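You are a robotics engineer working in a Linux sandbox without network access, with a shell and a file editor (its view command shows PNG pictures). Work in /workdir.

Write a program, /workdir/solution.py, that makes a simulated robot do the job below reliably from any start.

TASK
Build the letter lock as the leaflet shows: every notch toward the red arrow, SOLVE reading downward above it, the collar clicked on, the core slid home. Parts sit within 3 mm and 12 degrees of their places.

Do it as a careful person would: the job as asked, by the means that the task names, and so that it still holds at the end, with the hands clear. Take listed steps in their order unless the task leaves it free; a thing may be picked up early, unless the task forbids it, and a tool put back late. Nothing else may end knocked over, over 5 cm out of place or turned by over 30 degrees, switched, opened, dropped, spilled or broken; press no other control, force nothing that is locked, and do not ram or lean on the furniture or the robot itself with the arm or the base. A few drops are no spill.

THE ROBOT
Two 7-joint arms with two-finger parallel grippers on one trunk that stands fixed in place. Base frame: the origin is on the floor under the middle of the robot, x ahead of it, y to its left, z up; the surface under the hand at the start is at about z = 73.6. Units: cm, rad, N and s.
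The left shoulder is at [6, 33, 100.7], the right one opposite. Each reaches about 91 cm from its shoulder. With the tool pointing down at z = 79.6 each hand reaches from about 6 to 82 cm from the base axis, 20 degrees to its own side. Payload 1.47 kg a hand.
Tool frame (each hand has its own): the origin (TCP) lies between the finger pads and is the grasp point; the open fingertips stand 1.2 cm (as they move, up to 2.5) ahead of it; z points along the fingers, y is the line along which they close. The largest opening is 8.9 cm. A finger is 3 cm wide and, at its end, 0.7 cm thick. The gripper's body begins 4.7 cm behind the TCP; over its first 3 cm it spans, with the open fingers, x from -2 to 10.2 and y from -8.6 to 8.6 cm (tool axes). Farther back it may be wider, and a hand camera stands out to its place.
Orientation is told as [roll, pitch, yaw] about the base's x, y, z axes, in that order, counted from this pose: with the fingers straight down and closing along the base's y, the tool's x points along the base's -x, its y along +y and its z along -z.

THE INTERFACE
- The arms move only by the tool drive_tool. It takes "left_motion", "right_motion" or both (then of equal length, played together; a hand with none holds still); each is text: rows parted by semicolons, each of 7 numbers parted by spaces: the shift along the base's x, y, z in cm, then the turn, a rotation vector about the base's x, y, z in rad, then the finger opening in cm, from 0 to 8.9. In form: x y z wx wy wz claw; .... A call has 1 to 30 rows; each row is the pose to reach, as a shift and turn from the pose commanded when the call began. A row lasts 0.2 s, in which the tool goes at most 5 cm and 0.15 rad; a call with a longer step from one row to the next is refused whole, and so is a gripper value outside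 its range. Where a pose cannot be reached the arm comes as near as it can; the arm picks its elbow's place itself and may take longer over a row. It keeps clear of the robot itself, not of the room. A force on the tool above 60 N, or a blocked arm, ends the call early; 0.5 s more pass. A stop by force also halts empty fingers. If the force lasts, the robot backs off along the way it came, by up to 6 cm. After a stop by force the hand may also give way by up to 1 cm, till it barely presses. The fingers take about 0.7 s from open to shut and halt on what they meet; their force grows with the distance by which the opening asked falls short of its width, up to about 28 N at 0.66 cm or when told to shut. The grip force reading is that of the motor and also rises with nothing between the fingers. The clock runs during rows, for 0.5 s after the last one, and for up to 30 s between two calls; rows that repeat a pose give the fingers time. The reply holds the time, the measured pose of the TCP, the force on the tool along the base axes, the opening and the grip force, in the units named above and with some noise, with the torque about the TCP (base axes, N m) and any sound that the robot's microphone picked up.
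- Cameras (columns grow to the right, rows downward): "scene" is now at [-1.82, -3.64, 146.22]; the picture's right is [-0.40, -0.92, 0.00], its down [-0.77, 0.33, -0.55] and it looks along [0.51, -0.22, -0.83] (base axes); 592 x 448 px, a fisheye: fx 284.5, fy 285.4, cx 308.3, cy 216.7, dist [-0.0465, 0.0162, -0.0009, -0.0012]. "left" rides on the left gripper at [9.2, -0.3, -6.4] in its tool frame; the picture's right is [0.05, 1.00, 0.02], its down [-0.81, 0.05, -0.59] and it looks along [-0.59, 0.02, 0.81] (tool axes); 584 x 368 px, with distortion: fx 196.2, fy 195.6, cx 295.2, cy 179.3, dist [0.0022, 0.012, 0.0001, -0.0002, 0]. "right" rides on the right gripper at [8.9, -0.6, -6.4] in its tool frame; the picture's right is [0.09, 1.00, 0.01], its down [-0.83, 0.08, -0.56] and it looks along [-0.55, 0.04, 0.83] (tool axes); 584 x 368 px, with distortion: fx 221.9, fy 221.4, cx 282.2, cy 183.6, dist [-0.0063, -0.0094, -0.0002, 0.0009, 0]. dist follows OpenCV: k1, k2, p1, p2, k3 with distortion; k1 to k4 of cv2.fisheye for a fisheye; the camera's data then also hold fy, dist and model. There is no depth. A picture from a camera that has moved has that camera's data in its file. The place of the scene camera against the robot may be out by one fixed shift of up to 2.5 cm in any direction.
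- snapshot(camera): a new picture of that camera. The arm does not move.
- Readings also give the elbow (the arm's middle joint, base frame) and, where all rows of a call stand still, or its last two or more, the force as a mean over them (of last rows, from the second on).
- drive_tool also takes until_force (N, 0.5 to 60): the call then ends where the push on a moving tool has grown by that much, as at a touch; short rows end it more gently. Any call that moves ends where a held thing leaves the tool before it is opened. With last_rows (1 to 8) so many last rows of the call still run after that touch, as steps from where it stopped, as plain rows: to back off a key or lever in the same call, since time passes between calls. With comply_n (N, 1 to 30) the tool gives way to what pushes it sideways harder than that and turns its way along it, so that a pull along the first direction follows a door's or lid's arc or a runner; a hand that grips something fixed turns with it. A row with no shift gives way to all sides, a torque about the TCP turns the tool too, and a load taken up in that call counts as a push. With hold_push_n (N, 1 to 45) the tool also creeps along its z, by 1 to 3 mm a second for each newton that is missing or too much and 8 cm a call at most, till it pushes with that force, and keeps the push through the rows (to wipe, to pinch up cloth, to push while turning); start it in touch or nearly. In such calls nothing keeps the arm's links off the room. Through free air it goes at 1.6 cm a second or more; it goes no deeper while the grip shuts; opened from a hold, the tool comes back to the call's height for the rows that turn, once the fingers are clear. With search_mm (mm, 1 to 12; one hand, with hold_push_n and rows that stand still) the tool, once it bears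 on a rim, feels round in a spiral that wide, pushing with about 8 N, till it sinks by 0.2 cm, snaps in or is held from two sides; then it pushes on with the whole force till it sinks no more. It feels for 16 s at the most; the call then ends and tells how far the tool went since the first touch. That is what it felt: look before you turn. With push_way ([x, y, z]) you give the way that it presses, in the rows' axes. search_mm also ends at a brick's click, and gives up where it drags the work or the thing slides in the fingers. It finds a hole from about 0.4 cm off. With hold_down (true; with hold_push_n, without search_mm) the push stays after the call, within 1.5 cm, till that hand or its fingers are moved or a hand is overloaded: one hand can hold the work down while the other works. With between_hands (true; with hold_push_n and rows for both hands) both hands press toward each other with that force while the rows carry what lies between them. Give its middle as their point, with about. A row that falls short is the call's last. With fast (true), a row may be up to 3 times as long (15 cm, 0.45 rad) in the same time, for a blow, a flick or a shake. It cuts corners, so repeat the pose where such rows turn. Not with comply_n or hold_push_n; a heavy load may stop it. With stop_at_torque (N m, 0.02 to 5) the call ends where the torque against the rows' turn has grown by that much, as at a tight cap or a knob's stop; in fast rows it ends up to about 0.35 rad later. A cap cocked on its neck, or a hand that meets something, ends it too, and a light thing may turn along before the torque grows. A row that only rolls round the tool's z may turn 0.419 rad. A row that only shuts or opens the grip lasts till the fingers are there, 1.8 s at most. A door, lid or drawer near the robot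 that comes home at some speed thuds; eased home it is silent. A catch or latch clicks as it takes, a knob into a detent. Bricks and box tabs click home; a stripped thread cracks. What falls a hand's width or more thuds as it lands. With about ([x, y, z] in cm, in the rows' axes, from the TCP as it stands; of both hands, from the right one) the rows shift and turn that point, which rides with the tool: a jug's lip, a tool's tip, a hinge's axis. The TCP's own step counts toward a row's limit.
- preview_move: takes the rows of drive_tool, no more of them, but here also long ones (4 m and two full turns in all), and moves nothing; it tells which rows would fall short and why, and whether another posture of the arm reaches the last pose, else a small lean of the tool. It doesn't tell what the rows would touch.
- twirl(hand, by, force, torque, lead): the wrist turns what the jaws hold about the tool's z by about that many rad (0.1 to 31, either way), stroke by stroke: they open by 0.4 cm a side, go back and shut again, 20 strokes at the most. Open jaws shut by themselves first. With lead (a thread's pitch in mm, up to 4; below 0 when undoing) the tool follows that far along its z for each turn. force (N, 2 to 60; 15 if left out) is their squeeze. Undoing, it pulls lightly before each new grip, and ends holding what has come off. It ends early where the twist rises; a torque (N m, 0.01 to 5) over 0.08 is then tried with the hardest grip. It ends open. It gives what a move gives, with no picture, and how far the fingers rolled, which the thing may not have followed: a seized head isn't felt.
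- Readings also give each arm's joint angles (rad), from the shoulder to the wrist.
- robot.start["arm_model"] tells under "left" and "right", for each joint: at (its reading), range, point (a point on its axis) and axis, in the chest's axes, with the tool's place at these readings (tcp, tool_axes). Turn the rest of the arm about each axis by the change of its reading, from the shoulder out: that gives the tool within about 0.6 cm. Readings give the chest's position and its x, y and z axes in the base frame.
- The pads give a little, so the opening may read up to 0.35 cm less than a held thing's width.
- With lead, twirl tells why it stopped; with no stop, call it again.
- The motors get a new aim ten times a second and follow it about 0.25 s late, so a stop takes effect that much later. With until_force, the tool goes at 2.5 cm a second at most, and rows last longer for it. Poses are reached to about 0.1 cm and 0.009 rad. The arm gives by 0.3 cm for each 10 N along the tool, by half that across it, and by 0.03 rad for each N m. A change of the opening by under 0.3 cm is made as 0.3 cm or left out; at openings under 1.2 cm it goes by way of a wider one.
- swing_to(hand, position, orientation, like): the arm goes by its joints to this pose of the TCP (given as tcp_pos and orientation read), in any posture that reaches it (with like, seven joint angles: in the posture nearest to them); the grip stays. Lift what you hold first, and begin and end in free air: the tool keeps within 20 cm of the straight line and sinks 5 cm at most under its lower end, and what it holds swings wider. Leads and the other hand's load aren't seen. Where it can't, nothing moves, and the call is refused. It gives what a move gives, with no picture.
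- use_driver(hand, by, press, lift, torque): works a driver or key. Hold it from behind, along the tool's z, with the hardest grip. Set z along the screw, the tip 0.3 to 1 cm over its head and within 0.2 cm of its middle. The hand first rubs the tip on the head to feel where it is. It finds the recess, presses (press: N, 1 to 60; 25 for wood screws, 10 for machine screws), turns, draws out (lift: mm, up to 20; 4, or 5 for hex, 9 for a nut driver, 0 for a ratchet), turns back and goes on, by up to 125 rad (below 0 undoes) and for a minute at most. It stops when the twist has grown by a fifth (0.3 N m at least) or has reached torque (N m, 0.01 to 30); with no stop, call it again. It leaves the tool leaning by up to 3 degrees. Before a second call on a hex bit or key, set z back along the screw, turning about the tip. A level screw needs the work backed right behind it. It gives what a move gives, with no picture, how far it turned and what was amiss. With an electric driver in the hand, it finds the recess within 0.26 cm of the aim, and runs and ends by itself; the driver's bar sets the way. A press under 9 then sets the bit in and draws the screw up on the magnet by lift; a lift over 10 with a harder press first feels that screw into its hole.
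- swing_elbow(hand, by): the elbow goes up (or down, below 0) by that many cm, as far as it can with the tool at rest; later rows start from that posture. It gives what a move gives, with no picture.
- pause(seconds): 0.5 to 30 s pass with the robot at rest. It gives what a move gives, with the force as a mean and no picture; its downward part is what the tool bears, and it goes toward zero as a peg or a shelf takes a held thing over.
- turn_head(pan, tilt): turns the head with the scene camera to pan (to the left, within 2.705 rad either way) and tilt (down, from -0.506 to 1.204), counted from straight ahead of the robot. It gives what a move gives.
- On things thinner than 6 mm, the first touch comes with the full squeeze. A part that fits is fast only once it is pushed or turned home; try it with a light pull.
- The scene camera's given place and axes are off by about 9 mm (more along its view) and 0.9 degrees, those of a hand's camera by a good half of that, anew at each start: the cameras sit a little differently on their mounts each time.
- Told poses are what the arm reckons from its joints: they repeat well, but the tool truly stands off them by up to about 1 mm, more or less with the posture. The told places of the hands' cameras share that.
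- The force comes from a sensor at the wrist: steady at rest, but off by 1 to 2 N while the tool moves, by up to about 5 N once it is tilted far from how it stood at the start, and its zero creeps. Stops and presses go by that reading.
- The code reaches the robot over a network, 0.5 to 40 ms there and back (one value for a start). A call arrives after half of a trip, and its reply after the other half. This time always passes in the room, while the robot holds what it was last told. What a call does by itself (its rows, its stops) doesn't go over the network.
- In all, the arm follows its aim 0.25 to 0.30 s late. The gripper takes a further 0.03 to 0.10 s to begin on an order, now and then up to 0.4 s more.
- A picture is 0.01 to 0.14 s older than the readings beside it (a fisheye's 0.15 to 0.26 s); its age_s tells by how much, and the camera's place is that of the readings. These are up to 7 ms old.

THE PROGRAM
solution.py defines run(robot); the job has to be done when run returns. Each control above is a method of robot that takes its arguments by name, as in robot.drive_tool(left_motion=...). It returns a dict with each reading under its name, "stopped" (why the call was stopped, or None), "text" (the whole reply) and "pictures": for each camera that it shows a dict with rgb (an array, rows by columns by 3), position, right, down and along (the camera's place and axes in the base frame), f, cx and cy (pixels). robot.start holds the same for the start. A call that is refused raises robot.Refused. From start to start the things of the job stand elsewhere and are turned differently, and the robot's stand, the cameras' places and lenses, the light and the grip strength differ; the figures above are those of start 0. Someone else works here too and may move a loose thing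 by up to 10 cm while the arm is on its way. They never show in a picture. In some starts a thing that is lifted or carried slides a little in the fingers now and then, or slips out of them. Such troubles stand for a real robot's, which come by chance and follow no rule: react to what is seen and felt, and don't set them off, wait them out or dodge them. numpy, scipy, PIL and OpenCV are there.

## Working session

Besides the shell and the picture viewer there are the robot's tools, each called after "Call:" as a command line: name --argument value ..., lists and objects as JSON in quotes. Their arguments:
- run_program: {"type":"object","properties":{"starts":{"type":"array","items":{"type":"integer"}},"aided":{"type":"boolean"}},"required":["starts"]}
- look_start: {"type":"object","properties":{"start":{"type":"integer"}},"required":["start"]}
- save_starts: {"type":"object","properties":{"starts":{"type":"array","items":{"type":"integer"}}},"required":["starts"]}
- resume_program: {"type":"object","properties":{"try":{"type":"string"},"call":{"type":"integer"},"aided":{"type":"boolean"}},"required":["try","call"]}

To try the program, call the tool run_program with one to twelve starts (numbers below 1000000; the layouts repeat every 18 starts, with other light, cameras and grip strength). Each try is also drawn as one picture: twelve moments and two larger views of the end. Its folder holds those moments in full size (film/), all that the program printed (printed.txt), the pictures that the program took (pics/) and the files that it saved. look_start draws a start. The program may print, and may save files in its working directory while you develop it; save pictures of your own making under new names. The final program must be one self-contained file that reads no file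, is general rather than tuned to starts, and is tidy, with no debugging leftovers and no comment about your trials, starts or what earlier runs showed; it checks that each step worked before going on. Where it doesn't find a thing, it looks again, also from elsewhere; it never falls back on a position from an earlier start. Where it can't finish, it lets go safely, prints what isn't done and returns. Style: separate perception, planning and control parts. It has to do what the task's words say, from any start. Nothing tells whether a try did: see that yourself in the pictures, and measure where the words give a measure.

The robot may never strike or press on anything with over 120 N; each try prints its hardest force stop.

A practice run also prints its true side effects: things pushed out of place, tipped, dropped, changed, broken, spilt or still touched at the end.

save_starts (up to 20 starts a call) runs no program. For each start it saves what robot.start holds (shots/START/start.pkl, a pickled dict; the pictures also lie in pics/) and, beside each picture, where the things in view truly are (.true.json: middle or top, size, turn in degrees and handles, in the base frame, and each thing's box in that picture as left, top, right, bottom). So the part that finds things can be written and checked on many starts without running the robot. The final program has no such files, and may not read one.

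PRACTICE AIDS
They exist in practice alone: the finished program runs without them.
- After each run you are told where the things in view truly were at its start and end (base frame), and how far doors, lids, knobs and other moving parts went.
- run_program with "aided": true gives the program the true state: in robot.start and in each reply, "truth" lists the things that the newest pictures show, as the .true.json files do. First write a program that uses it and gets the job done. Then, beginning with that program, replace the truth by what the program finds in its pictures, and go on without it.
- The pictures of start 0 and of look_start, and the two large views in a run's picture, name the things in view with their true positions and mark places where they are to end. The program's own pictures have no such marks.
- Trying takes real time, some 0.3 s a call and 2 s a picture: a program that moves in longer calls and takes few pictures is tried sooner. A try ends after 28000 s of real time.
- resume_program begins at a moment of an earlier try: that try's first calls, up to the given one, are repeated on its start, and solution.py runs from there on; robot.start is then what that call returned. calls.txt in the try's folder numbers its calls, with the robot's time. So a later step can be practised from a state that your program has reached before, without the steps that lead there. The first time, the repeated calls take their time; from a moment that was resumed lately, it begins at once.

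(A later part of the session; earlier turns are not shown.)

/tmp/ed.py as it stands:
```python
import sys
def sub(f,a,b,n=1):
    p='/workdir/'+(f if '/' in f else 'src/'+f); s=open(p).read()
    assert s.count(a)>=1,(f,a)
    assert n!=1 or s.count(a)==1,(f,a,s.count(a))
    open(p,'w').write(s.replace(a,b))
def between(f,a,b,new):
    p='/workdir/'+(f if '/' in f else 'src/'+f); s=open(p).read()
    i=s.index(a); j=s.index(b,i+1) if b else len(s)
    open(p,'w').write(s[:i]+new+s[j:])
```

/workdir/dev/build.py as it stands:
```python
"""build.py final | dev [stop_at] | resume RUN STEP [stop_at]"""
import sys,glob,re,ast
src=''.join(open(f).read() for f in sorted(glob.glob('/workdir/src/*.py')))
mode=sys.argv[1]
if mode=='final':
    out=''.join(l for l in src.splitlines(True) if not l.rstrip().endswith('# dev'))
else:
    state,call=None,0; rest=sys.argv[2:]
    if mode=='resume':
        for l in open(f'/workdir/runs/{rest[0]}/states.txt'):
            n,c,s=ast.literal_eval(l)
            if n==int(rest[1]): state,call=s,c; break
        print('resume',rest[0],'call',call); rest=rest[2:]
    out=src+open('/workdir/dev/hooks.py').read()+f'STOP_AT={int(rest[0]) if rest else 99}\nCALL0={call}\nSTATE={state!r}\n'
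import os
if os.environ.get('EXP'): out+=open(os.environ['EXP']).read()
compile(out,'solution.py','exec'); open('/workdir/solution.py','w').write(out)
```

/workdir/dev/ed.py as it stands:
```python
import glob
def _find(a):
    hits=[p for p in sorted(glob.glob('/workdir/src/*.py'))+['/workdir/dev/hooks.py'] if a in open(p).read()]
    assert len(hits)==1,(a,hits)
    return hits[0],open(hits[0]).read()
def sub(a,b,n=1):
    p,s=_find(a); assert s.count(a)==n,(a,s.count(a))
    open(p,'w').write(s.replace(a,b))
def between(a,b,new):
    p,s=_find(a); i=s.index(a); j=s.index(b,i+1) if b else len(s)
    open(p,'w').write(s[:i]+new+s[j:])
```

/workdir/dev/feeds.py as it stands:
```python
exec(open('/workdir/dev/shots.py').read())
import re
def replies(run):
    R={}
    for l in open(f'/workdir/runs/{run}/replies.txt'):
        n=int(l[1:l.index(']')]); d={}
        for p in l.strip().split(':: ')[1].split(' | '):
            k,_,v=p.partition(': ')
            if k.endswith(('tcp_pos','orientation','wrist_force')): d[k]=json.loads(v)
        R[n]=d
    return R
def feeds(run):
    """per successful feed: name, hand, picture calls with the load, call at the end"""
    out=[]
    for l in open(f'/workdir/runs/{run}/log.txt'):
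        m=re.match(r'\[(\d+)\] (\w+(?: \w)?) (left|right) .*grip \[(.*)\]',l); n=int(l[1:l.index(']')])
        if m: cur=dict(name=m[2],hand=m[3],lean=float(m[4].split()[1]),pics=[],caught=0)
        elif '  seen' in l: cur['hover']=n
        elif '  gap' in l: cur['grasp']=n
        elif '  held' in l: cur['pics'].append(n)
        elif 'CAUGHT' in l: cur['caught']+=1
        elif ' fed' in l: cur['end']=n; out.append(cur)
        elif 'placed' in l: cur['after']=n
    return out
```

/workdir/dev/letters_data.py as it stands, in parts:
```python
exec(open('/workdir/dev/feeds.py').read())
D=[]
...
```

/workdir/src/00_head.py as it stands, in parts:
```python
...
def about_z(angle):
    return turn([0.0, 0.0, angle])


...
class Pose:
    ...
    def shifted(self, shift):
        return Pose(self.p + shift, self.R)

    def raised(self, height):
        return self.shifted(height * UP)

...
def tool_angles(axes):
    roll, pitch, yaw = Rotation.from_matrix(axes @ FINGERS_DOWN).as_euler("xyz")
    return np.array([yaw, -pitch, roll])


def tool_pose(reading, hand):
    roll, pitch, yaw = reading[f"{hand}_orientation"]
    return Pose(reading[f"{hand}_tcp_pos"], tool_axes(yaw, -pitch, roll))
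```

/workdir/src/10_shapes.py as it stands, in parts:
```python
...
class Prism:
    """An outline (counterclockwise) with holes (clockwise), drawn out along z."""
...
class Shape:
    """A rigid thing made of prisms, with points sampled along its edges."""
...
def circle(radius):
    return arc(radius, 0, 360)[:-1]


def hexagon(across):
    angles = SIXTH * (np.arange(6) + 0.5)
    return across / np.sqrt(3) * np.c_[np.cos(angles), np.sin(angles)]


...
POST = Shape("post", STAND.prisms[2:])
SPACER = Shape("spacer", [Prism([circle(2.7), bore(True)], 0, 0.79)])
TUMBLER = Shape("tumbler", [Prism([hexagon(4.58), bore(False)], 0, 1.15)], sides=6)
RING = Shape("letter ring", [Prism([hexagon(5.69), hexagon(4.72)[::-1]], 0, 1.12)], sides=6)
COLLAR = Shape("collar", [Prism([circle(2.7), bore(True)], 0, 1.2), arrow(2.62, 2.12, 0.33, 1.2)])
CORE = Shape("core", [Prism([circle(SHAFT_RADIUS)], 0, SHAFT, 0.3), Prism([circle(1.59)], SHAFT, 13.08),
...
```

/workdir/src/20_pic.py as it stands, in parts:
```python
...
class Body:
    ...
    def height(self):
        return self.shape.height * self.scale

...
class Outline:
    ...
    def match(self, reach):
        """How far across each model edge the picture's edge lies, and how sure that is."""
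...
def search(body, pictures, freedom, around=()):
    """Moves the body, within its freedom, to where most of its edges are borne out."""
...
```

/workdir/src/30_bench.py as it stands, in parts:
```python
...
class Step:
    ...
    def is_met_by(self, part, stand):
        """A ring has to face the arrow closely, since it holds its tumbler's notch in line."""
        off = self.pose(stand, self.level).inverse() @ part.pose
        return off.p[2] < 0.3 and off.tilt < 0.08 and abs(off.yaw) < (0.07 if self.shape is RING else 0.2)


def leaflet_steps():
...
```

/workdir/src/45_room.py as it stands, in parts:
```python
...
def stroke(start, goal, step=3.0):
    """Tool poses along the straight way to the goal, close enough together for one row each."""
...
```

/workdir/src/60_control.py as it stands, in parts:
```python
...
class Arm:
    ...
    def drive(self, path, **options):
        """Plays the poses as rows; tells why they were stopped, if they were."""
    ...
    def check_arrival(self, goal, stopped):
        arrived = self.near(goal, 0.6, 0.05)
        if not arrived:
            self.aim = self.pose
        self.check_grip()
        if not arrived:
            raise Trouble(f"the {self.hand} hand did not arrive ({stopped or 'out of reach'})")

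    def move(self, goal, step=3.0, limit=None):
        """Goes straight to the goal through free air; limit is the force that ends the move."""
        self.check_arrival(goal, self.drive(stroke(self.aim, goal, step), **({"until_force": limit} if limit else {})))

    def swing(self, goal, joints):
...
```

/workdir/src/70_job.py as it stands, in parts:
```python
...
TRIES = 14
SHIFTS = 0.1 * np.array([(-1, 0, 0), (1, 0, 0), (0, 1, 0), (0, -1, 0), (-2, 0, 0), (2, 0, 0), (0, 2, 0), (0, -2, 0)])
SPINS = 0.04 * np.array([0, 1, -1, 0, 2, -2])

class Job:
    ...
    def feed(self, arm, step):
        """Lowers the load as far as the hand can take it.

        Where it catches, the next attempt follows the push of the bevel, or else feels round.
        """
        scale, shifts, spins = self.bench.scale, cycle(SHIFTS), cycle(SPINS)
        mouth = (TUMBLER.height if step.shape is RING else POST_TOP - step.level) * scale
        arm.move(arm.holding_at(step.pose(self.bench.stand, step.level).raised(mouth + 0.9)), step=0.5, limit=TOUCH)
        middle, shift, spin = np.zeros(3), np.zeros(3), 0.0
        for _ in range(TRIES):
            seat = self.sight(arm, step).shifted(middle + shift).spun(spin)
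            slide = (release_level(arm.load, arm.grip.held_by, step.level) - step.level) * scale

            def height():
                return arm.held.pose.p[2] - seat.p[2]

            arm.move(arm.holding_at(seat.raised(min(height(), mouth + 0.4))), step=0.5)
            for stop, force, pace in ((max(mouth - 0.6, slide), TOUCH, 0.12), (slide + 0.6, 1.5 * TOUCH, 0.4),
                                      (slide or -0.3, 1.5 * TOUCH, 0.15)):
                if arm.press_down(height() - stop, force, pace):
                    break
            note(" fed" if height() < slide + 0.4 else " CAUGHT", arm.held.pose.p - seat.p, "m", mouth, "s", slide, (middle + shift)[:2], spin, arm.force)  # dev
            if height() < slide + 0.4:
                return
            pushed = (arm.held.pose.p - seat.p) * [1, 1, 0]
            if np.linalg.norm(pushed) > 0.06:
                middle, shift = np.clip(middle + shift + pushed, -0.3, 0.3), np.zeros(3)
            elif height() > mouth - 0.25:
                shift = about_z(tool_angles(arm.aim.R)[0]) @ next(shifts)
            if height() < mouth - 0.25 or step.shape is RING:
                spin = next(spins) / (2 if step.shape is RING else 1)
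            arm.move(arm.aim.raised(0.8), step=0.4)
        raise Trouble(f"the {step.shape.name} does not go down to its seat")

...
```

View /tmp/a.png

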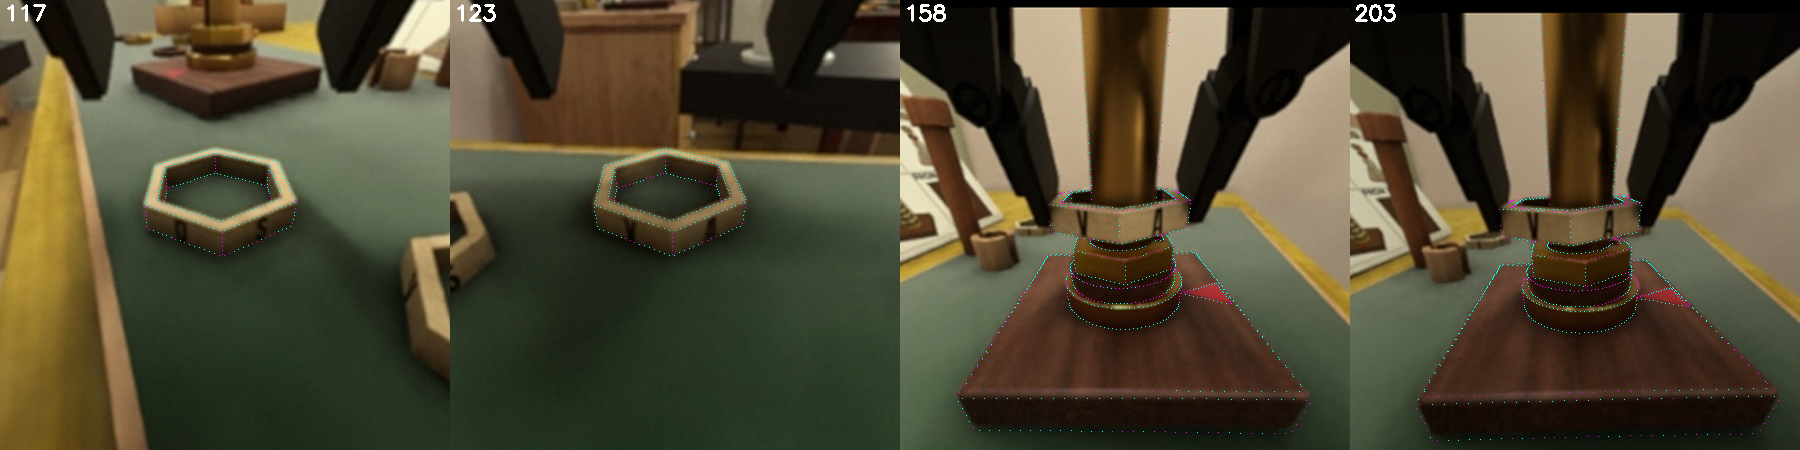

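```bash
cd /workdir && head -c 900 runs/024_start113/calls.txt; echo; sed -n '138,142p' runs/024_start113/calls.txt | cut -c1-400; sed -n '138,141p' runs/024_start113/replies.txt | cut -c1-900
cat > /tmp/t.py <<'EOF'
exec(open('/workdir/dev/feeds.py').read())
for run in sorted(os.listdir('runs')):
    if run[:3] not in ('019','022','023','024') or not os.path.exists(f'runs/{run}/log.txt'): continue
    R=replies(run); L=open(f'runs/{run}/log.txt').read().splitlines(); last=None; k=0
    for l in L:
        m=re.match(r'\[(\d+)\] (\w+(?: \w)?) (left|right) .*grip \[(.*)\]',l); n=int(l[1:l.index(']')])
        if m: name,hand,lean,k=m[2],m[3],float(m[4].split()[1]),0
        elif '  held' in l: last=n
        elif 'CAUGHT' in l or (' fed' in l and k):
            k+=1
            v=[np.array(x.split(),float) for x in re.findall(r'\[([-\d. e+]+)\]',l)[1:]]; mouth=float(re.search(r' m (\S+)',l)[1]); spin=float(re.search(r'\] (\S+) \[[^\[]*$',l)[1])
            P=lambda c:np.array(R[c][f'{hand}_tcp_pos'])
            pre=v[0]-(P(n)-P(last+1)); yaw=R[n][f'{hand}_orientation'][2]; Z=about_z(-yaw)[:2,:2]
            print(run,n,name,lean,'CAUGHT' if 'CAUGHT' in l else 'fed   ','h%.2f'%(v[0][2]-mouth),'pre',(Z@pre[:2]).round(2),'end',(Z@v[0][:2]).round(2),'shift',(Z@v[1]).round(2),spin)
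EOF
python3 /tmp/t.py
```

```text
1 5.7 s swing_to
2 11.1 s swing_to
3 12.2 s pause
4 12.2 s snapshot
5 14.8 s swing_to
6 15.9 s pause
7 15.9 s snapshot
8 17.5 s swing_to
9 18.5 s pause
10 18.5 s snapshot
11 20.1 s swing_to
12 21.1 s pause
13 21.1 s snapshot
14 23.0 s swing_to
15 24.0 s pause
16 24.0 s snapshot
17 28.8 s swing_to
18 29.8 s pause
19 29.9 s snapshot
20 32.0 s swing_to
21 33.0 s pause
22 33.0 s snapshot
23 38.2 s swing_to
24 39.2 s pause
25 39.2 s snapshot
26 41.2 s swing_to
27 42.3 s pause
28 42.3 s snapshot
29 44.2 s swing_to
30 45.2 s pause
31 45.3 s snapshot
32 47.6 s swing_to
33 48.7 s pause
34 48.7 s snapshot
35 50.2 s swing_to
36 51.2 s pause
37 51.2 s snapshot
38 56.1 s swing_to
39 57.2 s pause
40 57.2 s snapshot
41 59.3 s swing_to
42 60.3 s pause
43 60.4 s snapshot
44 65.7 s swing_to
45 66.8 s pause
46 66.8 s snapshot
47 98.1 s drive_tool
48 100.6 s swing_to
49 106.2 s drive_tool
50 107.3 s pause
5
138 229.5 s snapshot
139 230.4 s drive_tool
140 232.1 s drive_tool
141 233.0 s drive_tool
142 234.1 s pause
[138] snapshot {'camera': 'right'} t=364 :: taken
[139] drive_tool {} t=365 :: time_s: 230.4 | left_tcp_pos: [31.0, 34.99, 106.0] | left_orientation: [0.002, -0.003, -1.201] | left_wrist_force: [0.1, -0.4, -0.3] | left_wrist_torque: [0.04, 0.02, 0.0] | left_finger_gap: 8.88 | left_gripper_force: 0.2 | left_joint angles: [-0.084, -0.794, 0.002, 2.426, 0.003, 1.508, 1.857] | left_elbow: [-11.21, 31.49, 124.99] | right_tcp_pos: [53.05, -17.56, 83.79] | right_orientation: [0.007, -0.565, -1.056] | right_wrist_force: [-0.3, -0.5, 0.2] | right_wrist_torque: [0.12, -0.01, 0.04] | right_finger_gap: 5.6 | right_gripper_force: 27.3 | right_joint angles: [0.532, 0.291, -0.014, 2.128, -0.764, 0.88, -1.023] | right_elbow: [17.61, -26.2, 127.29] | right joints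 allow a turn about the tool's z of: [4.189, -2.094] | chest position: [-0.02, 0.0, 100.7] | chest axes: [[1.0, 0.0, 0.0], [0.0, 1.0, 0.0], [0.0, 0.0, 1.0]] | head pan, tilt: [-0.002, 0.787]
[140] drive_tool {'until_force': 4.0} t=369 :: time_s: 232.1 | left_tcp_pos: [31.0, 34.99, 106.0] | left_orientation: [0.002, -0.003, -1.201] | left_wrist_force: [0.0, -0.4, -0.2] | left_wrist_torque: [0.04, 0.01, 0.0] | left_finger_gap: 8.88 | left_gripper_force: 0.1 | left_joint angles: [-0.084, -0.794, 0.002, 2.426, 0.003, 1.508, 1.857] | left_elbow: [-11.21, 31.49, 124.99] | right_tcp_pos: [53.08, -17.53, 83.46] | right_orientation: [0.007, -0.565, -1.056] | right_wrist_force: [-0.2, -0.4, 0.3] | right_wrist_torque: [0.11, 0.01, 0.02] | right_finger_gap: 5.6 | right_gripper_force: 27.0 | right_joint angles: [0.531, 0.298, -0.014, 2.128, -0.768, 0.874, -1.018] | right_elbow: [17.78, -26.21, 127.2] | right joints allow a turn about the tool's z of: [4.189, -2.094] | chest position: [-0.02, 0.0, 100.7] | chest axes: [[1.0, 0.0, 0.0], [0.0, 1.0, 0.0], [0.0, 0.0, 1.0]] | head pan, tilt: [
[141] drive_tool {} t=371 :: time_s: 233.0 | left_tcp_pos: [31.0, 34.99, 106.0] | left_orientation: [0.002, -0.003, -1.201] | left_wrist_force: [0.0, -0.5, -0.1] | left_wrist_torque: [0.05, 0.01, 0.0] | left_finger_gap: 8.88 | left_gripper_force: 0.0 | left_joint angles: [-0.084, -0.794, 0.002, 2.426, 0.003, 1.508, 1.857] | left_elbow: [-11.21, 31.49, 124.99] | right_tcp_pos: [53.03, -17.56, 84.27] | right_orientation: [0.007, -0.565, -1.056] | right_wrist_force: [-0.2, -0.4, 0.1] | right_wrist_torque: [0.1, 0.0, 0.03] | right_finger_gap: 5.6 | right_gripper_force: 27.1 | right_joint angles: [0.531, 0.281, -0.01, 2.126, -0.757, 0.888, -1.031] | right_elbow: [17.4, -26.4, 127.4] | right joints allow a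 turn about the tool's z of: [4.189, -2.094] | chest position: [-0.02, 0.0, 100.7] | chest axes: [[1.0, 0.0, 0.0], [0.0, 1.0, 0.0], [0.0, 0.0, 1.0]] | head pan, tilt: [-0.002, 0.787]
022_start10 195 tumbler 1 -0.0 CAUGHT h-0.15 pre [-0.02  0.03] end [-0.    0.03] shift [0. 0.] 0.0
022_start10 200 tumbler 1 -0.0 CAUGHT h-0.01 pre [0.02 0.04] end [0.05 0.04] shift [-0.1 -0. ] 0.0
022_start10 207 tumbler 1 -0.0 fed    h-6.80 pre [-0.04  0.02] end [ 0.03 -0.02] shift [-0.05  0.04] 0.0
022_start10 452 tumbler 3 -0.0 CAUGHT h-0.16 pre [ 0.01 -0.04] end [ 0.08 -0.01] shift [0. 0.] 0.0
022_start10 459 tumbler 3 -0.0 fed    h-5.92 pre [-0.06  0.01] end [-0.01  0.04] shift [ 0.08 -0.01] 0.0
022_start10 654 tumbler 4 -0.0 CAUGHT h-0.14 pre [-0.    0.03] end [ 0.05 -0.01] shift [0. 0.] 0.0
022_start10 659 tumbler 4 -0.0 CAUGHT h0.12 pre [ 0.02 -0.01] end [-0.04 -0.02] shift [-0.1  0. ] 0.0
022_start10 666 tumbler 4 -0.0 fed    h-4.10 pre [-0.04 -0.  ] end [-0.07 -0.01] shift [ 0.1 -0. ] 0.0
023_start11 65 spacer 1 -0.0 CAUGHT h-0.16 pre [-0.07  0.04] end [ 0.04 -0.02] shift [0. 0.] 0.0
023_start11 70 spacer 1 -0.0 CAUGHT h-0.17 pre [ 0.04 -0.01] end [ 0.04 -0.02] shift [-0.1 -0. ] 0.0
023_start11 77 spacer 1 -0.0 fed    h-6.38 pre [0.03 0.02] end [ 0.02 -0.  ] shift [0.1 0. ] 0.0
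023_start11 135 ring E 0.54 CAUGHT h-0.10 pre [-0.02 -0.01] end [-0.05  0.06] shift [0. 0.] 0.0
023_start11 140 ring E 0.54 CAUGHT h-0.08 pre [0.01 0.01] end [-0.07 -0.  ] shift [-0.05  0.06] 0.0
023_start11 145 ring E 0.54 CAUGHT h-0.13 pre [ 0.01 -0.03] end [ 0.01 -0.01] shift [-0.12  0.06] 0.02
023_start11 150 ring E 0.54 CAUGHT h-0.10 pre [-0.02  0.01] end [ 0.05 -0.03] shift [-0.22  0.05] -0.02
023_start11 155 ring E 0.54 CAUGHT h-0.14 pre [-0.    0.04] end [0.02 0.01] shift [-0.17  0.02] 0.0
023_start11 160 ring E 0.54 CAUGHT h-0.10 pre [-0.01  0.08] end [-0.02 -0.02] shift [-0.06  0.02] 0.04
023_start11 165 ring E 0.54 CAUGHT h0.02 pre [-0.07 -0.02] end [-0.01  0.02] shift [-0.17  0.11] -0.04
023_start11 171 ring E 0.54 fed    h-1.03 pre [-0.05  0.04] end [0.01 0.01] shift [-0.17 -0.08] 0.0
023_start11 623 tumbler 3 -0.0 CAUGHT h-0.13 pre [ 0.04 -0.02] end [ 0.1 -0. ] shift [0. 0.] 0.0
023_start11 630 tumbler 3 -0.0 fed    h-5.96 pre [-0.01 -0.04] end [0.04 0.03] shift [ 0.1 -0. ] 0.0
023_start11 687 spacer 4 -0.0 CAUGHT h-0.09 pre [-0.05 -0.01] end [-0.04  0.04] shift [0. 0.] 0.0
023_start11 692 spacer 4 -0.0 CAUGHT h-0.09 pre [-0.    0.04] end [0.09 0.02] shift [-0.1 -0. ] 0.0
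023_start11 699 spacer 4 -0.0 fed    h-4.76 pre [ 0.04 -0.08] end [ 0.01 -0.01] shift [-0.01  0.02] 0.0
023_start11 936 tumbler 5 0.25 CAUGHT h-0.19 pre [0.03 0.01] end [ 0.13 -0.01] shift [0. 0.] 0.0
023_start11 943 tumbler 5 0.25 fed    h-2.26 pre [0.04 0.  ] end [ 0.04 -0.05] shift [ 0.13 -0.  ] 0.0
023_start11 1037 ring S -0.0 CAUGHT h-0.19 pre [0.   0.08] end [-0.    0.03] shift [0. 0.] 0.0
023_start11 1042 ring S -0.0 CAUGHT h-0.08 pre [-0.02 -0.03] end [ 0.01 -0.  ] shift [-0.1 -0. ] 0.0
023_start11 1048 ring S -0.0 fed    h-1.00 pre [-0.02  0.01] end [-0.01  0.05] shift [ 0.1 -0. ] 0.02
023_start11 1237 core -0.0 CAUGHT h-0.02 pre [-0.07  0.03] end [-0.06  0.04] shift [0. 0.] 0.0
023_start11 1245 core -0.0 fed    h-10.62 pre [0.07 0.01] end [ 0.13 -0.01] shift [-0.07  0.02] 0.0
023_start2 187 spacer 2 -0.0 CAUGHT h-0.94 pre [0.03 0.04] end [0.08 0.06] shift [0. 0.] 0.0
023_start2 194 spacer 2 -0.0 fed    h-6.55 pre [0.06 0.01] end [-0.03  0.01] shift [0.08 0.06] 0.0
024_start113 93 tumbler 1 -0.0 CAUGHT h-0.19 pre [0.01 0.01] end [0.05 0.04] shift [0. 0.] 0.0
024_start113 98 tumbler 1 -0.0 CAUGHT h-0.17 pre [-0.05 -0.03] end [0.09 0.03] shift [-0.1  0. ] 0.0
024_start113 105 tumbler 1 -0.0 fed    h-6.89 pre [0.   0.02] end [-0.02  0.05] shift [-0.01  0.03] 0.0
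024_start113 140 ring E 0.54 CAUGHT h0.11 pre [0.03 0.04] end [0.02 0.08] shift [0. 0.] 0.0
024_start113 145 ring E 0.54 CAUGHT h0.10 pre [0.06 0.06] end [0.01 0.08] shift [0.02 0.08] 0.0
024_start113 150 ring E 0.54 CAUGHT h0.07 pre [-0.02  0.06] end [-0.    0.06] shift [0.03 0.16] 0.02
024_start113 155 ring E 0.54 CAUGHT h0.14 pre [0.01 0.05] end [0.02 0.06] shift [-0.07  0.16] -0.02
024_start113 160 ring E 0.54 CAUGHT h0.10 pre [ 0.   -0.01] end [-0.01  0.09] shift [-0.05  0.22] 0.0
024_start113 165 ring E 0.54 CAUGHT h0.07 pre [0.07 0.02] end [0.06 0.06] shift [-0.05  0.32] 0.04
024_start113 170 ring E 0.54 CAUGHT h0.07 pre [0.   0.05] end [0.01 0.11] shift [-0.04  0.35] -0.04
024_start113 175 ring E 0.54 CAUGHT h0.07 pre [0.05 0.08] end [0.02 0.1 ] shift [-0.06  0.37] 0.0
024_start113 180 ring E 0.54 CAUGHT h0.16 pre [-0.04  0.03] end [-0.01  0.05] shift [-0.09  0.39] 0.02
024_start113 185 ring E 0.54 CAUGHT h0.18 pre [-0.02  0.09] end [0.   0.06] shift [-0.01  0.39] -0.02
024_start113 190 ring E 0.54 CAUGHT h0.17 pre [-0.02  0.07] end [0.07 0.03] shift [-0.05  0.36] 0.0
024_start113 195 ring E 0.54 CAUGHT h0.12 pre [-0.03  0.05] end [-0.02  0.06] shift [0.02 0.34] 0.04
024_start113 200 ring E 0.54 CAUGHT h0.03 pre [-0.02  0.12] end [0.01 0.08] shift [-0.02  0.44] -0.04
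024_start113 205 ring E 0.54 CAUGHT h0.08 pre [0.   0.04] end [-0.02  0.07] shift [-0.07  0.38] 0.0
024_start113 582 spacer 5 -0.0 CAUGHT h-0.13 pre [ 0.02 -0.04] end [ 0.01 -0.05] shift [0. 0.] 0.0
024_start113 587 spacer 5 -0.0 CAUGHT h-0.16 pre [-0.04  0.02] end [-0.04 -0.02] shift [-0.1  0. ] 0.0
024_start113 594 spacer 5 -0.0 fed    h-3.05 pre [0.04 0.04] end [-0.01  0.02] shift [0.1 0. ] 0.0
024_start116 121 ring E 0.54 CAUGHT h-0.14 pre [-0.03 -0.01] end [-0.01  0.05] shift [0. 0.] 0.0
024_start116 127 ring E 0.54 fed    h-1.16 pre [ 0.04 -0.02] end [ 0.   -0.02] shift [-0.1  0. ] 0.0
024_start116 214 ring V 0.54 CAUGHT h-0.13 pre [0.   0.05] end [-0.   -0.02] shift [0. 0.] 0.0
024_start116 220 ring V 0.54 fed    h-1.14 pre [-0.01  0.04] end [ 0.02 -0.04] shift [-0.1 -0. ] 0.0
024_start116 618 core -0.0 CAUGHT h-2.44 pre [ 0.   -0.01] end [-0.04 -0.02] shift [0. 0.] 0.0
024_start116 623 core -0.0 CAUGHT h-4.46 pre [-0.07 -0.01] end [-0.02  0.02] shift [0. 0.] 0.0
024_start116 628 core -0.0 CAUGHT h-3.72 pre [0.05 0.08] end [0.01 0.05] shift [0. 0.] 0.04
024_start116 633 core -0.0 CAUGHT h-6.45 pre [-0.09 -0.03] end [-0.04  0.05] shift [0. 0.] -0.04
024_start116 639 core -0.0 fed    h-11.11 pre [0.11 0.1 ] end [0.01 0.1 ] shift [-0.04  0.06] 0.0
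024_start117 387 ring O -0.0 CAUGHT h-0.09 pre [ 0.01 -0.02] end [-0.01 -0.02] shift [0. 0.] 0.0
024_start117 393 ring O -0.0 fed    h-1.06 pre [-0.    0.01] end [ 0.01 -0.01] shift [-0.1 -0. ] 0.0
024_start120 262 tumbler 3 -0.0 CAUGHT h-0.18 pre [-0.04 -0.02] end [0.08 0.03] shift [0. 0.] 0.0
024_start120 269 tumbler 3 -0.0 fed    h-6.32 pre [-0.03  0.02] end [0.02 0.04] shift [0.08 0.03] 0.0
024_start123 180 tumbler 2 -0.0 CAUGHT h-0.23 pre [-0.02 -0.02] end [ 0.04 -0.01] shift [0. 0.] 0.0
024_start123 185 tumbler 2 -0.0 CAUGHT h0.01 pre [-0.08 -0.02] end [0.01 0.01] shift [-0.1 -0. ] 0.0
024_start123 192 tumbler 2 -0.0 fed    h-6.78 pre [-0.04  0.01] end [-0.01 -0.01] shift [0.1 0. ] 0.0
024_start123 338 spacer 4 -0.0 CAUGHT h-0.21 pre [-0.01 -0.01] end [ 0.03 -0.01] shift [0. 0.] 0.0
024_start123 343 spacer 4 -0.0 CAUGHT h-0.20 pre [-0.01 -0.01] end [ 0.01 -0.06] shift [-0.1  0. ] 0.0
024_start123 350 spacer 4 -0.0 fed    h-4.81 pre [-0.08  0.01] end [-0.02 -0.01] shift [ 0.1 -0. ] 0.0
024_start123 376 tumbler 4 -0.0 CAUGHT h-0.17 pre [0.03 0.01] end [0.08 0.02] shift [0. 0.] 0.0
024_start123 383 tumbler 4 -0.0 fed    h-4.20 pre [ 0.01 -0.03] end [0.03 0.02] shift [0.08 0.02] 0.0
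024_start123 468 tumbler 5 -0.0 CAUGHT h-0.13 pre [-0.06  0.01] end [0.03 0.01] shift [0. 0.] 0.0
024_start123 473 tumbler 5 -0.0 CAUGHT h0.01 pre [-0.06  0.05] end [0.03 0.03] shift [-0.1 -0. ] 0.0
024_start123 480 tumbler 5 -0.0 fed    h-2.28 pre [ 0.   -0.04] end [-0.02  0.03] shift [0.1 0. ] 0.0
024_start125 65 spacer 1 -0.0 CAUGHT h-0.17 pre [-0.04  0.  ] end [0.01 0.03] shift [0. 0.] 0.0
024_start125 70 spacer 1 -0.0 CAUGHT h-0.17 pre [0.01 0.02] end [0.11 0.01] shift [-0.1  0. ] 0.0
024_start125 77 spacer 1 -0.0 fed    h-6.57 pre [ 0.03 -0.03] end [-0.02 -0.  ] shift [0.01 0.01] 0.0
024_start125 220 spacer 2 -0.0 CAUGHT h-0.19 pre [-0.01  0.01] end [ 0.09 -0.  ] shift [0. 0.] 0.0
024_start125 227 spacer 2 -0.0 fed    h-6.60 pre [-0.01  0.07] end [0.02 0.01] shift [ 0.09 -0.  ] 0.0
024_start125 312 spacer 3 -0.0 CAUGHT h-0.07 pre [0.02 0.  ] end [0.02 0.01] shift [0. 0.] 0.0
024_start125 317 spacer 3 -0.0 CAUGHT h0.04 pre [0.03 0.05] end [0.03 0.03] shift [-0.1 -0. ] 0.0
024_start125 324 spacer 3 -0.0 fed    h-6.60 pre [0.11 0.08] end [0.03 0.02] shift [ 0.1 -0. ] 0.0
024_start125 409 spacer 4 -0.0 CAUGHT h-0.08 pre [ 0.   -0.01] end [ 0.04 -0.01] shift [0. 0.] 0.0
024_start125 414 spacer 4 -0.0 CAUGHT h-0.06 pre [0.01 0.08] end [ 0.06 -0.01] shift [-0.1 -0. ] 0.0
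024_start125 419 spacer 4 -0.0 CAUGHT h-0.11 pre [0.01 0.05] end [ 0.06 -0.02] shift [-0.04 -0.01] 0.0
024_start125 424 spacer 4 -0.0 CAUGHT h-0.12 pre [-0.02  0.04] end [0.02 0.03] shift [ 0.02 -0.03] 0.0
024_start125 431 spacer 4 -0.0 fed    h-5.26 pre [-0.02  0.03] end [-0.04  0.01] shift [ 0.12 -0.03] 0.0
```

```bash
cd /workdir && cat > /tmp/t.py <<'EOF'
exec(open('/workdir/dev/feeds.py').read())
D={}
for run in sorted(os.listdir('runs')):
    if run[:3] not in ('019','022','023','024') or not os.path.exists(f'runs/{run}/log.txt'): continue
    L=open(f'runs/{run}/log.txt').read().splitlines(); acc=None; per={}
    for l in L:
        m=re.match(r'\[(\d+)\] (\w+)(?: \w)? (left|right) .*grip \[(.*)\]',l)
        if m: name,(yaw,lean),acc=m[2],map(float,m[4].split()),np.zeros(6)
        elif '  held' in l and acc is not None: acc+=np.array(re.findall(r'\[([-\d. e+]+)\]',l)[1].split(),float)
        elif ('CAUGHT' in l or ' fed' in l) and acc is not None:
            v=np.r_[about_z(-yaw)@acc[:3],about_z(-yaw)@acc[3:],'CAUGHT' in l]; acc=None
            D.setdefault((name,abs(lean) and lean),[]).append(v); 
            if lean==0 and name in('spacer','tumbler'): per.setdefault(name,[]).append(v)
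    print(run,{k:(np.median(v,0)[:3],int(np.sum(v,0)[-1])) for k,v in per.items()})
for k,v in sorted(D.items()):
    v=np.array(v); print(k,len(v),np.median(v,0)[:6],'mad',np.median(abs(v-np.median(v,0)),0)[:3],'caught',int(v[:,6].sum()),np.median(v[v[:,6]>0],0)[:3] if v[:,6].any() else '')
EOF
python3 /tmp/t.py
```

```text
019_start20 {'spacer': (array([-0.005, -0.005,  0.033]), 0), 'tumbler': (array([ 0.052, -0.005,  0.059]), 0)}
019_start21 {'spacer': (array([0.047, 0.023, 0.008]), 0), 'tumbler': (array([-0.02 ,  0.014,  0.03 ]), 0)}
019_start22 {'spacer': (array([0.014, 0.024, 0.047]), 0), 'tumbler': (array([ 0.081, -0.009,  0.017]), 0)}
019_start24 {'spacer': (array([0.044, 0.041, 0.005]), 0), 'tumbler': (array([-0.061,  0.018,  0.139]), 0)}
022_start10 {'spacer': (array([ 0.038,  0.013, -0.011]), 0), 'tumbler': (array([ 0.079, -0.016,  0.021]), 3)}
022_start12 {'spacer': (array([-0.01 ,  0.02 ,  0.018]), 0), 'tumbler': (array([-0.007,  0.039,  0.042]), 0)}
022_start7 {'spacer': (array([ 0.04 , -0.015, -0.001]), 0), 'tumbler': (array([ 0.007, -0.008, -0.02 ]), 0)}
022_start9 {'spacer': (array([0.004, 0.035, 0.037]), 0), 'tumbler': (array([ 0.053,  0.014, -0.036]), 0)}
023_start11 {'spacer': (array([ 0.083,  0.043, -0.019]), 2), 'tumbler': (array([ 0.01 ,  0.007, -0.006]), 1)}
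023_start16 {'spacer': (array([-0.017, -0.055,  0.026]), 0), 'tumbler': (array([0.041, 0.001, 0.003]), 0)}
023_start2 {'spacer': (array([ 0.023, -0.006, -0.015]), 1), 'tumbler': (array([0.042, 0.015, 0.02 ]), 0)}
023_start5 {'spacer': (array([ 0.005, -0.011, -0.022]), 0), 'tumbler': (array([ 0.073, -0.004,  0.001]), 0)}
024_start109 {'spacer': (array([-0.019,  0.006,  0.05 ]), 0), 'tumbler': (array([ 0.006,  0.006, -0.001]), 0)}
024_start113 {'spacer': (array([ 0.047,  0.011, -0.018]), 1), 'tumbler': (array([ 0.05 ,  0.031, -0.011]), 1)}
024_start115 {'spacer': (array([-0.009, -0.008,  0.054]), 0), 'tumbler': (array([-0.009,  0.007,  0.032]), 0)}
024_start116 {'spacer': (array([-0.003,  0.027,  0.023]), 0), 'tumbler': (array([ 0.029,  0.017, -0.012]), 0)}
024_start117 {'spacer': (array([0.022, 0.013, 0.021]), 0), 'tumbler': (array([ 0.047, -0.006, -0.003]), 0)}
024_start120 {'spacer': (array([-0.007,  0.047,  0.009]), 0), 'tumbler': (array([0.045, 0.021, 0.007]), 1)}
024_start121 {'spacer': (array([0.003, 0.008, 0.018]), 0), 'tumbler': (array([0.007, 0.019, 0.039]), 0)}
024_start122 {'spacer': (array([ 0.019, -0.023,  0.009]), 0)}
024_start123 {'spacer': (array([ 0.019,  0.043, -0.021]), 1), 'tumbler': (array([ 0.051, -0.004, -0.041]), 3)}
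024_start125 {'spacer': (array([ 0.094, -0.015,  0.009]), 4), 'tumbler': (array([ 0.063,  0.116, -0.029]), 0)}
('collar', 0.0) 15 [ 0.037  0.023  0.003  0.001 -0.008  0.003] mad [0.022 0.016 0.024] caught 0 
('collar', 0.2) 1 [ 0.063 -0.005 -0.008 -0.002 -0.005 -0.011] mad [0. 0. 0.] caught 0 
('core', 0.0) 15 [-0.001  0.007  0.046 -0.002 -0.001 -0.003] mad [0.036 0.031 0.036] caught 2 [-0.052 -0.039 -0.006]
('ring', -0.25) 6 [-0.019  0.037  0.061  0.002 -0.005  0.   ] mad [0.027 0.013 0.028] caught 0 
('ring', 0.0) 49 [-0.026  0.024  0.031  0.001 -0.004 -0.001] mad [0.03  0.023 0.027] caught 2 [0.008 0.042 0.01 ]
('ring', 0.54) 41 [-0.071  0.027  0.04   0.     0.004 -0.001] mad [0.047 0.029 0.016] caught 4 [-0.103  0.054  0.067]
('spacer', -0.54) 2 [ 0.025 -0.001 -0.056 -0.016 -0.025  0.044] mad [0.001 0.051 0.018] caught 0 
('spacer', -0.2) 3 [-0.009 -0.045  0.054  0.001 -0.006  0.   ] mad [0.006 0.001 0.026] caught 0 
('spacer', 0.0) 88 [ 0.021  0.02   0.012  0.001 -0.008  0.002] mad [0.026 0.024 0.027] caught 9 [ 0.055  0.041 -0.009]
('spacer', 0.2) 6 [ 0.032  0.     0.03  -0.    -0.006  0.01 ] mad [0.009 0.022 0.019] caught 0 
('spacer', 0.54) 1 [-0.063 -0.023 -0.017 -0.009  0.014 -0.011] mad [0. 0. 0.] caught 0 
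('tumbler', -0.45) 3 [ 0.004  0.041  0.084 -0.006  0.01  -0.001] mad [0.007 0.007 0.014] caught 0 
('tumbler', -0.25) 5 [-0.015  0.063  0.009  0.001 -0.009  0.002] mad [0.036 0.014 0.029] caught 0 
('tumbler', 0.0) 83 [ 0.042  0.007  0.01   0.002 -0.011  0.002] mad [0.036 0.023 0.036] caught 9 [ 0.088 -0.004 -0.033]
('tumbler', 0.25) 5 [ 0.029  0.068  0.029  0.001 -0.006 -0.009] mad [0.103 0.011 0.036] caught 1 [ 0.142  0.078 -0.252]
('tumbler', 0.54) 2 [-0.058  0.046  0.063  0.005  0.007  0.007] mad [0.025 0.034 0.002] caught 0 
```

```bash
cd /workdir && cat > /tmp/t.py <<'EOF'
exec(open('/workdir/dev/feeds.py').read())
D={}; PL={}
SP={s.name:s.spin for s in leaflet_steps()}
vec=lambda l,i=1:np.array(re.findall(r'\[([-\d. e+]+)\]',l)[i].split(),float)
for run in sorted(os.listdir('runs')):
    if run[:3] not in ('019','022','023','024') or not os.path.exists(f'runs/{run}/log.txt'): continue
    L=open(f'runs/{run}/log.txt').read().splitlines(); acc=None
    for l in L:
        m=re.match(r'\[(\d+)\] (\w+(?: \w)?) (left|right) .*grip \[(.*)\]',l)
        if m: name,(yaw,lean),acc,tu,st=m[2],map(float,m[4].split()),np.zeros(6),[],[]
        elif '  held' in l and acc is not None: acc+=vec(l)
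        elif '  tumbler [' in l and acc is not None: t=vec(l); tu.append(np.r_[about_z(-yaw-SP[name])@t[:3],t[5]])
        elif 'placed' in l: PL.setdefault(name,[]).append(vec(l))
        elif ('CAUGHT' in l or ' fed' in l) and acc is not None:
            if name.startswith('ring'):
                v=np.r_[(about_z(-yaw)@acc[:3])[0],acc[5],tu[-2],tu[-1],'CAUGHT' in l]; D.setdefault(abs(lean) and lean,[]).append(v)
                if v[-1] or abs(v[6])>0.09: print(run,name,lean,v)
            acc=None
for k,v in sorted(D.items()):
    v=np.array(v); print(k,len(v),np.median(v,0),'\n    sd',v.std(0))
for k,v in PL.items(): print(k,len(v),np.median(v,0),np.median(np.abs(v-np.median(v,0)),0), np.abs(np.array(v)[:,5]).max())
EOF
python3 /tmp/t.py
```

```text
019_start20 ring E 0.54 [-0.169  0.01   0.049 -0.002  0.006  0.005  0.109 -0.003  0.039  0.012  0.   ]
019_start20 ring V 0.54 [-0.17  -0.008  0.05  -0.003  0.031  0.006  0.113  0.008  0.041  0.022  0.   ]
019_start20 ring O -0.0 [-0.068  0.    -0.003 -0.088  0.001  0.003 -0.127 -0.099  0.011 -0.002  0.   ]
019_start20 ring S -0.0 [-0.044 -0.005 -0.051  0.203 -0.032  0.004 -0.173  0.054 -0.023  0.006  0.   ]
019_start22 ring S -0.0 [-0.002  0.001 -0.07  -0.054 -0.02  -0.009  0.101 -0.072  0.051 -0.012  0.   ]
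019_start24 ring S -0.0 [-0.079 -0.001 -0.091  0.011  0.002 -0.002 -0.182 -0.007  0.039  0.001  0.   ]
022_start12 ring S -0.0 [-0.019  0.004 -0.095 -0.056  0.     0.002 -0.178 -0.078  0.032 -0.006  0.   ]
022_start7 ring V 0.54 [ 0.013  0.006  0.057 -0.012  0.113  0.007  0.123 -0.018  0.088 -0.009  0.   ]
022_start9 ring E 0.54 [-0.171 -0.004  0.044  0.013  0.012 -0.002  0.094 -0.011  0.074 -0.002  0.   ]
023_start11 ring E 0.54 [-0.045  0.01  -0.023  0.073  0.047 -0.009  0.037  0.05   0.121 -0.009  1.   ]
023_start11 ring V 0.54 [-0.222 -0.009  0.079  0.084  0.081 -0.005  0.11   0.096  0.15   0.009  0.   ]
023_start11 ring S -0.0 [ 0.075 -0.002 -0.008  0.007  0.034 -0.007  0.056  0.036  0.111  0.002  1.   ]
023_start16 ring S -0.0 [ 0.006 -0.006 -0.104  0.017  0.02  -0.    -0.142 -0.012  0.003 -0.002  0.   ]
024_start109 ring S -0.0 [-0.    -0.007 -0.067 -0.006 -0.006 -0.008 -0.143 -0.043  0.004 -0.005  0.   ]
024_start113 ring E 0.54 [-0.216 -0.018  0.041 -0.023  0.094 -0.005  0.162  0.009  0.079 -0.013  1.   ]
024_start116 ring E 0.54 [-0.027  0.    -0.118 -0.002  0.002 -0.003 -0.019 -0.016  0.013 -0.011  1.   ]
024_start116 ring V 0.54 [-0.16   0.002 -0.027  0.042  0.03   0.004 -0.018  0.035  0.074 -0.006  1.   ]
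024_start116 ring O -0.25 [-0.067 -0.006 -0.084  0.05  -0.018  0.004 -0.107  0.016  0.033  0.016  0.   ]
024_start116 ring S -0.25 [-0.023  0.001 -0.148  0.023 -0.042 -0.013 -0.166  0.015 -0.002 -0.004  0.   ]
024_start117 ring O -0.0 [-0.058 -0.006  0.033 -0.067  0.037  0.002  0.06  -0.064  0.019 -0.013  1.   ]
024_start117 ring S -0.0 [ 0.006 -0.001 -0.118  0.088  0.032  0.004 -0.159  0.061 -0.028 -0.014  0.   ]
024_start125 ring O -0.0 [-0.03   0.008  0.037 -0.071  0.134 -0.001  0.108 -0.031  0.078  0.011  0.   ]
-0.25 6 [-0.019  0.    -0.021  0.027 -0.005  0.    -0.051  0.005  0.01   0.     0.   ] 
    sd [0.028 0.003 0.061 0.025 0.032 0.006 0.077 0.019 0.045 0.007 0.   ]
0.0 49 [-0.026 -0.001 -0.025 -0.008  0.02  -0.001  0.012 -0.012  0.04  -0.001  0.   ] 
    sd [0.043 0.329 0.041 0.058 0.035 0.005 0.071 0.043 0.048 0.009 0.198]
0.54 41 [-0.071 -0.001 -0.023 -0.002  0.027  0.     0.035  0.008  0.079 -0.001  0.   ] 
    sd [0.082 0.01  0.052 0.045 0.037 0.006 0.048 0.043 0.051 0.009 0.297]
spacer 1 24 [ 0.015  0.009 -0.007 -0.001 -0.002 -0.004] [0.034 0.039 0.049 0.006 0.005 0.012] 0.108
tumbler 1 21 [-0.016  0.01   0.007 -0.003  0.001  0.001] [0.027 0.067 0.036 0.004 0.005 0.017] 0.058
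ring E 22 [-0.002  0.005  0.111 -0.001  0.001  0.001] [0.024 0.056 0.023 0.005 0.004 0.01 ] 0.048
spacer 2 21 [-0.005  0.009 -0.016  0.     0.     0.008] [0.032 0.046 0.039 0.005 0.004 0.005] 0.079
tumbler 2 20 [ 0.035  0.012 -0.013 -0.004 -0.001  0.   ] [0.044 0.051 0.026 0.005 0.007 0.006] 0.034
ring V 25 [-0.013  0.007  0.116  0.002 -0.003 -0.005] [0.025 0.026 0.026 0.004 0.007 0.009] 0.041
spacer 3 20 [-0.029 -0.01  -0.01   0.001 -0.001 -0.005] [0.034 0.025 0.033 0.005 0.004 0.007] 0.061
tumbler 3 20 [-0.011  0.01   0.033 -0.002 -0.004  0.   ] [0.039 0.029 0.025 0.008 0.005 0.005] 0.024
ring L 32 [-0.07  -0.006  0.117  0.001 -0.01   0.005] [0.048 0.06  0.064 0.007 0.011 0.014] 0.273
spacer 4 19 [-0.008  0.005  0.029 -0.001  0.001  0.   ] [0.043 0.025 0.029 0.004 0.004 0.002] 0.033
tumbler 4 19 [ 0.007  0.036  0.053 -0.006  0.     0.001] [0.043 0.041 0.022 0.005 0.006 0.006] 0.015
ring O 23 [ 0.054  0.01   0.129 -0.002  0.004  0.   ] [0.069 0.02  0.055 0.007 0.008 0.007] 0.108
spacer 5 27 [ 0.014  0.032  0.021 -0.003  0.001 -0.007] [0.064 0.044 0.028 0.007 0.005 0.014] 0.116
tumbler 5 32 [-0.022  0.019  0.052 -0.01   0.    -0.004] [0.019 0.033 0.061 0.007 0.007 0.008] 0.025
ring S 18 [ 0.037  0.01   0.145 -0.002  0.003  0.   ] [0.048 0.058 0.028 0.008 0.005 0.007] 0.177
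collar 29 [-0.016 -0.038  0.1    0.001  0.002  0.002] [0.038 0.057 0.04  0.009 0.005 0.009] 0.152
core 29 [ 0.015  0.012  0.002 -0.003 -0.004  0.003] [0.016 0.025 0.053 0.006 0.004 0.048] 0.13
```

```bash
cd /workdir && cat > /tmp/e.py <<'EOF'
exec(open('/workdir/dev/ed.py').read())
between('SHIFTS = 0.1','SPINS =','''SHIFTS = [(0.05 * x, 0.08 * y, 0) for x, y in ((2, 0), (-2, 0), (-1, -1), (1, 1), (-1, 1), (1, -1), (0, 0),
                                               (-4, 0), (4, 0), (-3, -1), (-3, 1), (3, 1), (3, -1))]
''')
between('''        """Lowers the load as far as the hand can take it.''','        scale, shifts','''        """Lowers the load as far as the hand can take it; where it catches, feels round for the way."""
''')
sub('middle, shift, spin = np.zeros(3), np.zeros(3), 0.0','shift, spin = np.zeros(3), 0.0')
sub('.shifted(middle + shift).spun','.shifted(shift).spun')
sub('(middle + shift)[:2]','shift[:2]')
between('            pushed = (arm.held','            arm.move(arm.aim.raised(0.8)','''            if height() > mouth - 0.35:
                shift = about_z(tool_angles(arm.aim.R)[0]) @ next(shifts)
            else:
                spin = next(spins)
''')
sub('SPINS = 0.04 * np.array([0, 1, -1, 0, 2, -2])','SPINS = (0.0, 0.04, -0.04, 0.0, 0.08, -0.08)')
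sub('''        self.check_arrival(goal, self.drive(stroke(self.aim, goal, step), **({"until_force": limit} if limit else {})))
''','''        options = {"until_force": limit} if limit else {}
        stopped = self.drive(stroke(self.aim, goal, step), **options)
        if stopped and "left the tool" in stopped and not self.load:  # it was only being pressed on
            stopped = self.drive(stroke(self.aim, goal, step), **options)
        self.check_arrival(goal, stopped)
''')
sub('hexagon(4.58)','hexagon(4.565)')
sub('SPACER = Shape("spacer", [Prism([circle(2.7)','SPACER = Shape("spacer", [Prism([circle(2.695)')
sub('COLLAR = Shape("collar", [Prism([circle(2.7)','COLLAR = Shape("collar", [Prism([circle(2.695)')
sub('off.p[2] < 0.3 and','off.p[2] < 0.4 and')
EOF
python3 /tmp/e.py; grep -h "NOT SEATED" -B1 runs/019*/log.txt runs/024*/log.txt | head; grep -h -A3 " fed" runs/024*/log.txt | grep -B3 -A0 placed | head -0; grep -h "pressed" runs/024*/log.txt; python3 dev/build.py dev && mkdir -p bak/025 && cp src/* bak/025/
```

```text
[687]  pressed 18 [ 0.043  0.126 -0.638] [-0.1  0.3  0.5]
[690]  pressed 34 [ 0.243  0.066 -0.788] [-6.4 -8.6 30.5]
[741]  pressed 18 [ 0.095  0.054 -0.602] [-0.5 -0.2  1.2]
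[743]  pressed 34 [ 0.345  0.054 -0.772] [-0.6  0.1 -0.5]
[746]  pressed 52 [ 0.285  0.034 -0.832] [-9.4 -2.8 32.6]
[544]  pressed 18 [ 0.051  0.045 -0.583] [-0.3 -0.9  2.4]
[547]  pressed 34 [ 0.161  0.155 -0.703] [-9.9 -3.6 30.7]
[544]  pressed 18 [ 0.051  0.079 -0.771] [-0.5 -0.8  0.7]
[508]  pressed 18 [ 0.013  0.013 -0.638] [-0.3 -0.4  1.8]
[510]  pressed 34 [ 0.113 -0.007 -0.778] [-0.2 -2.   4.5]
[533]  pressed 18 [ 0.08  -0.034 -0.636] [-1.3  0.3  2.1]
[535]  pressed 34 [ 0.09  -0.034 -0.756] [-1.5  0.6  1.6]
[552]  pressed 18 [ 0.053 -0.002 -0.761] [-0.6  0.1  0. ]
[613]  pressed 18 [ 0.079 -0.049 -0.691] [-0.9 -1.   2.7]
```

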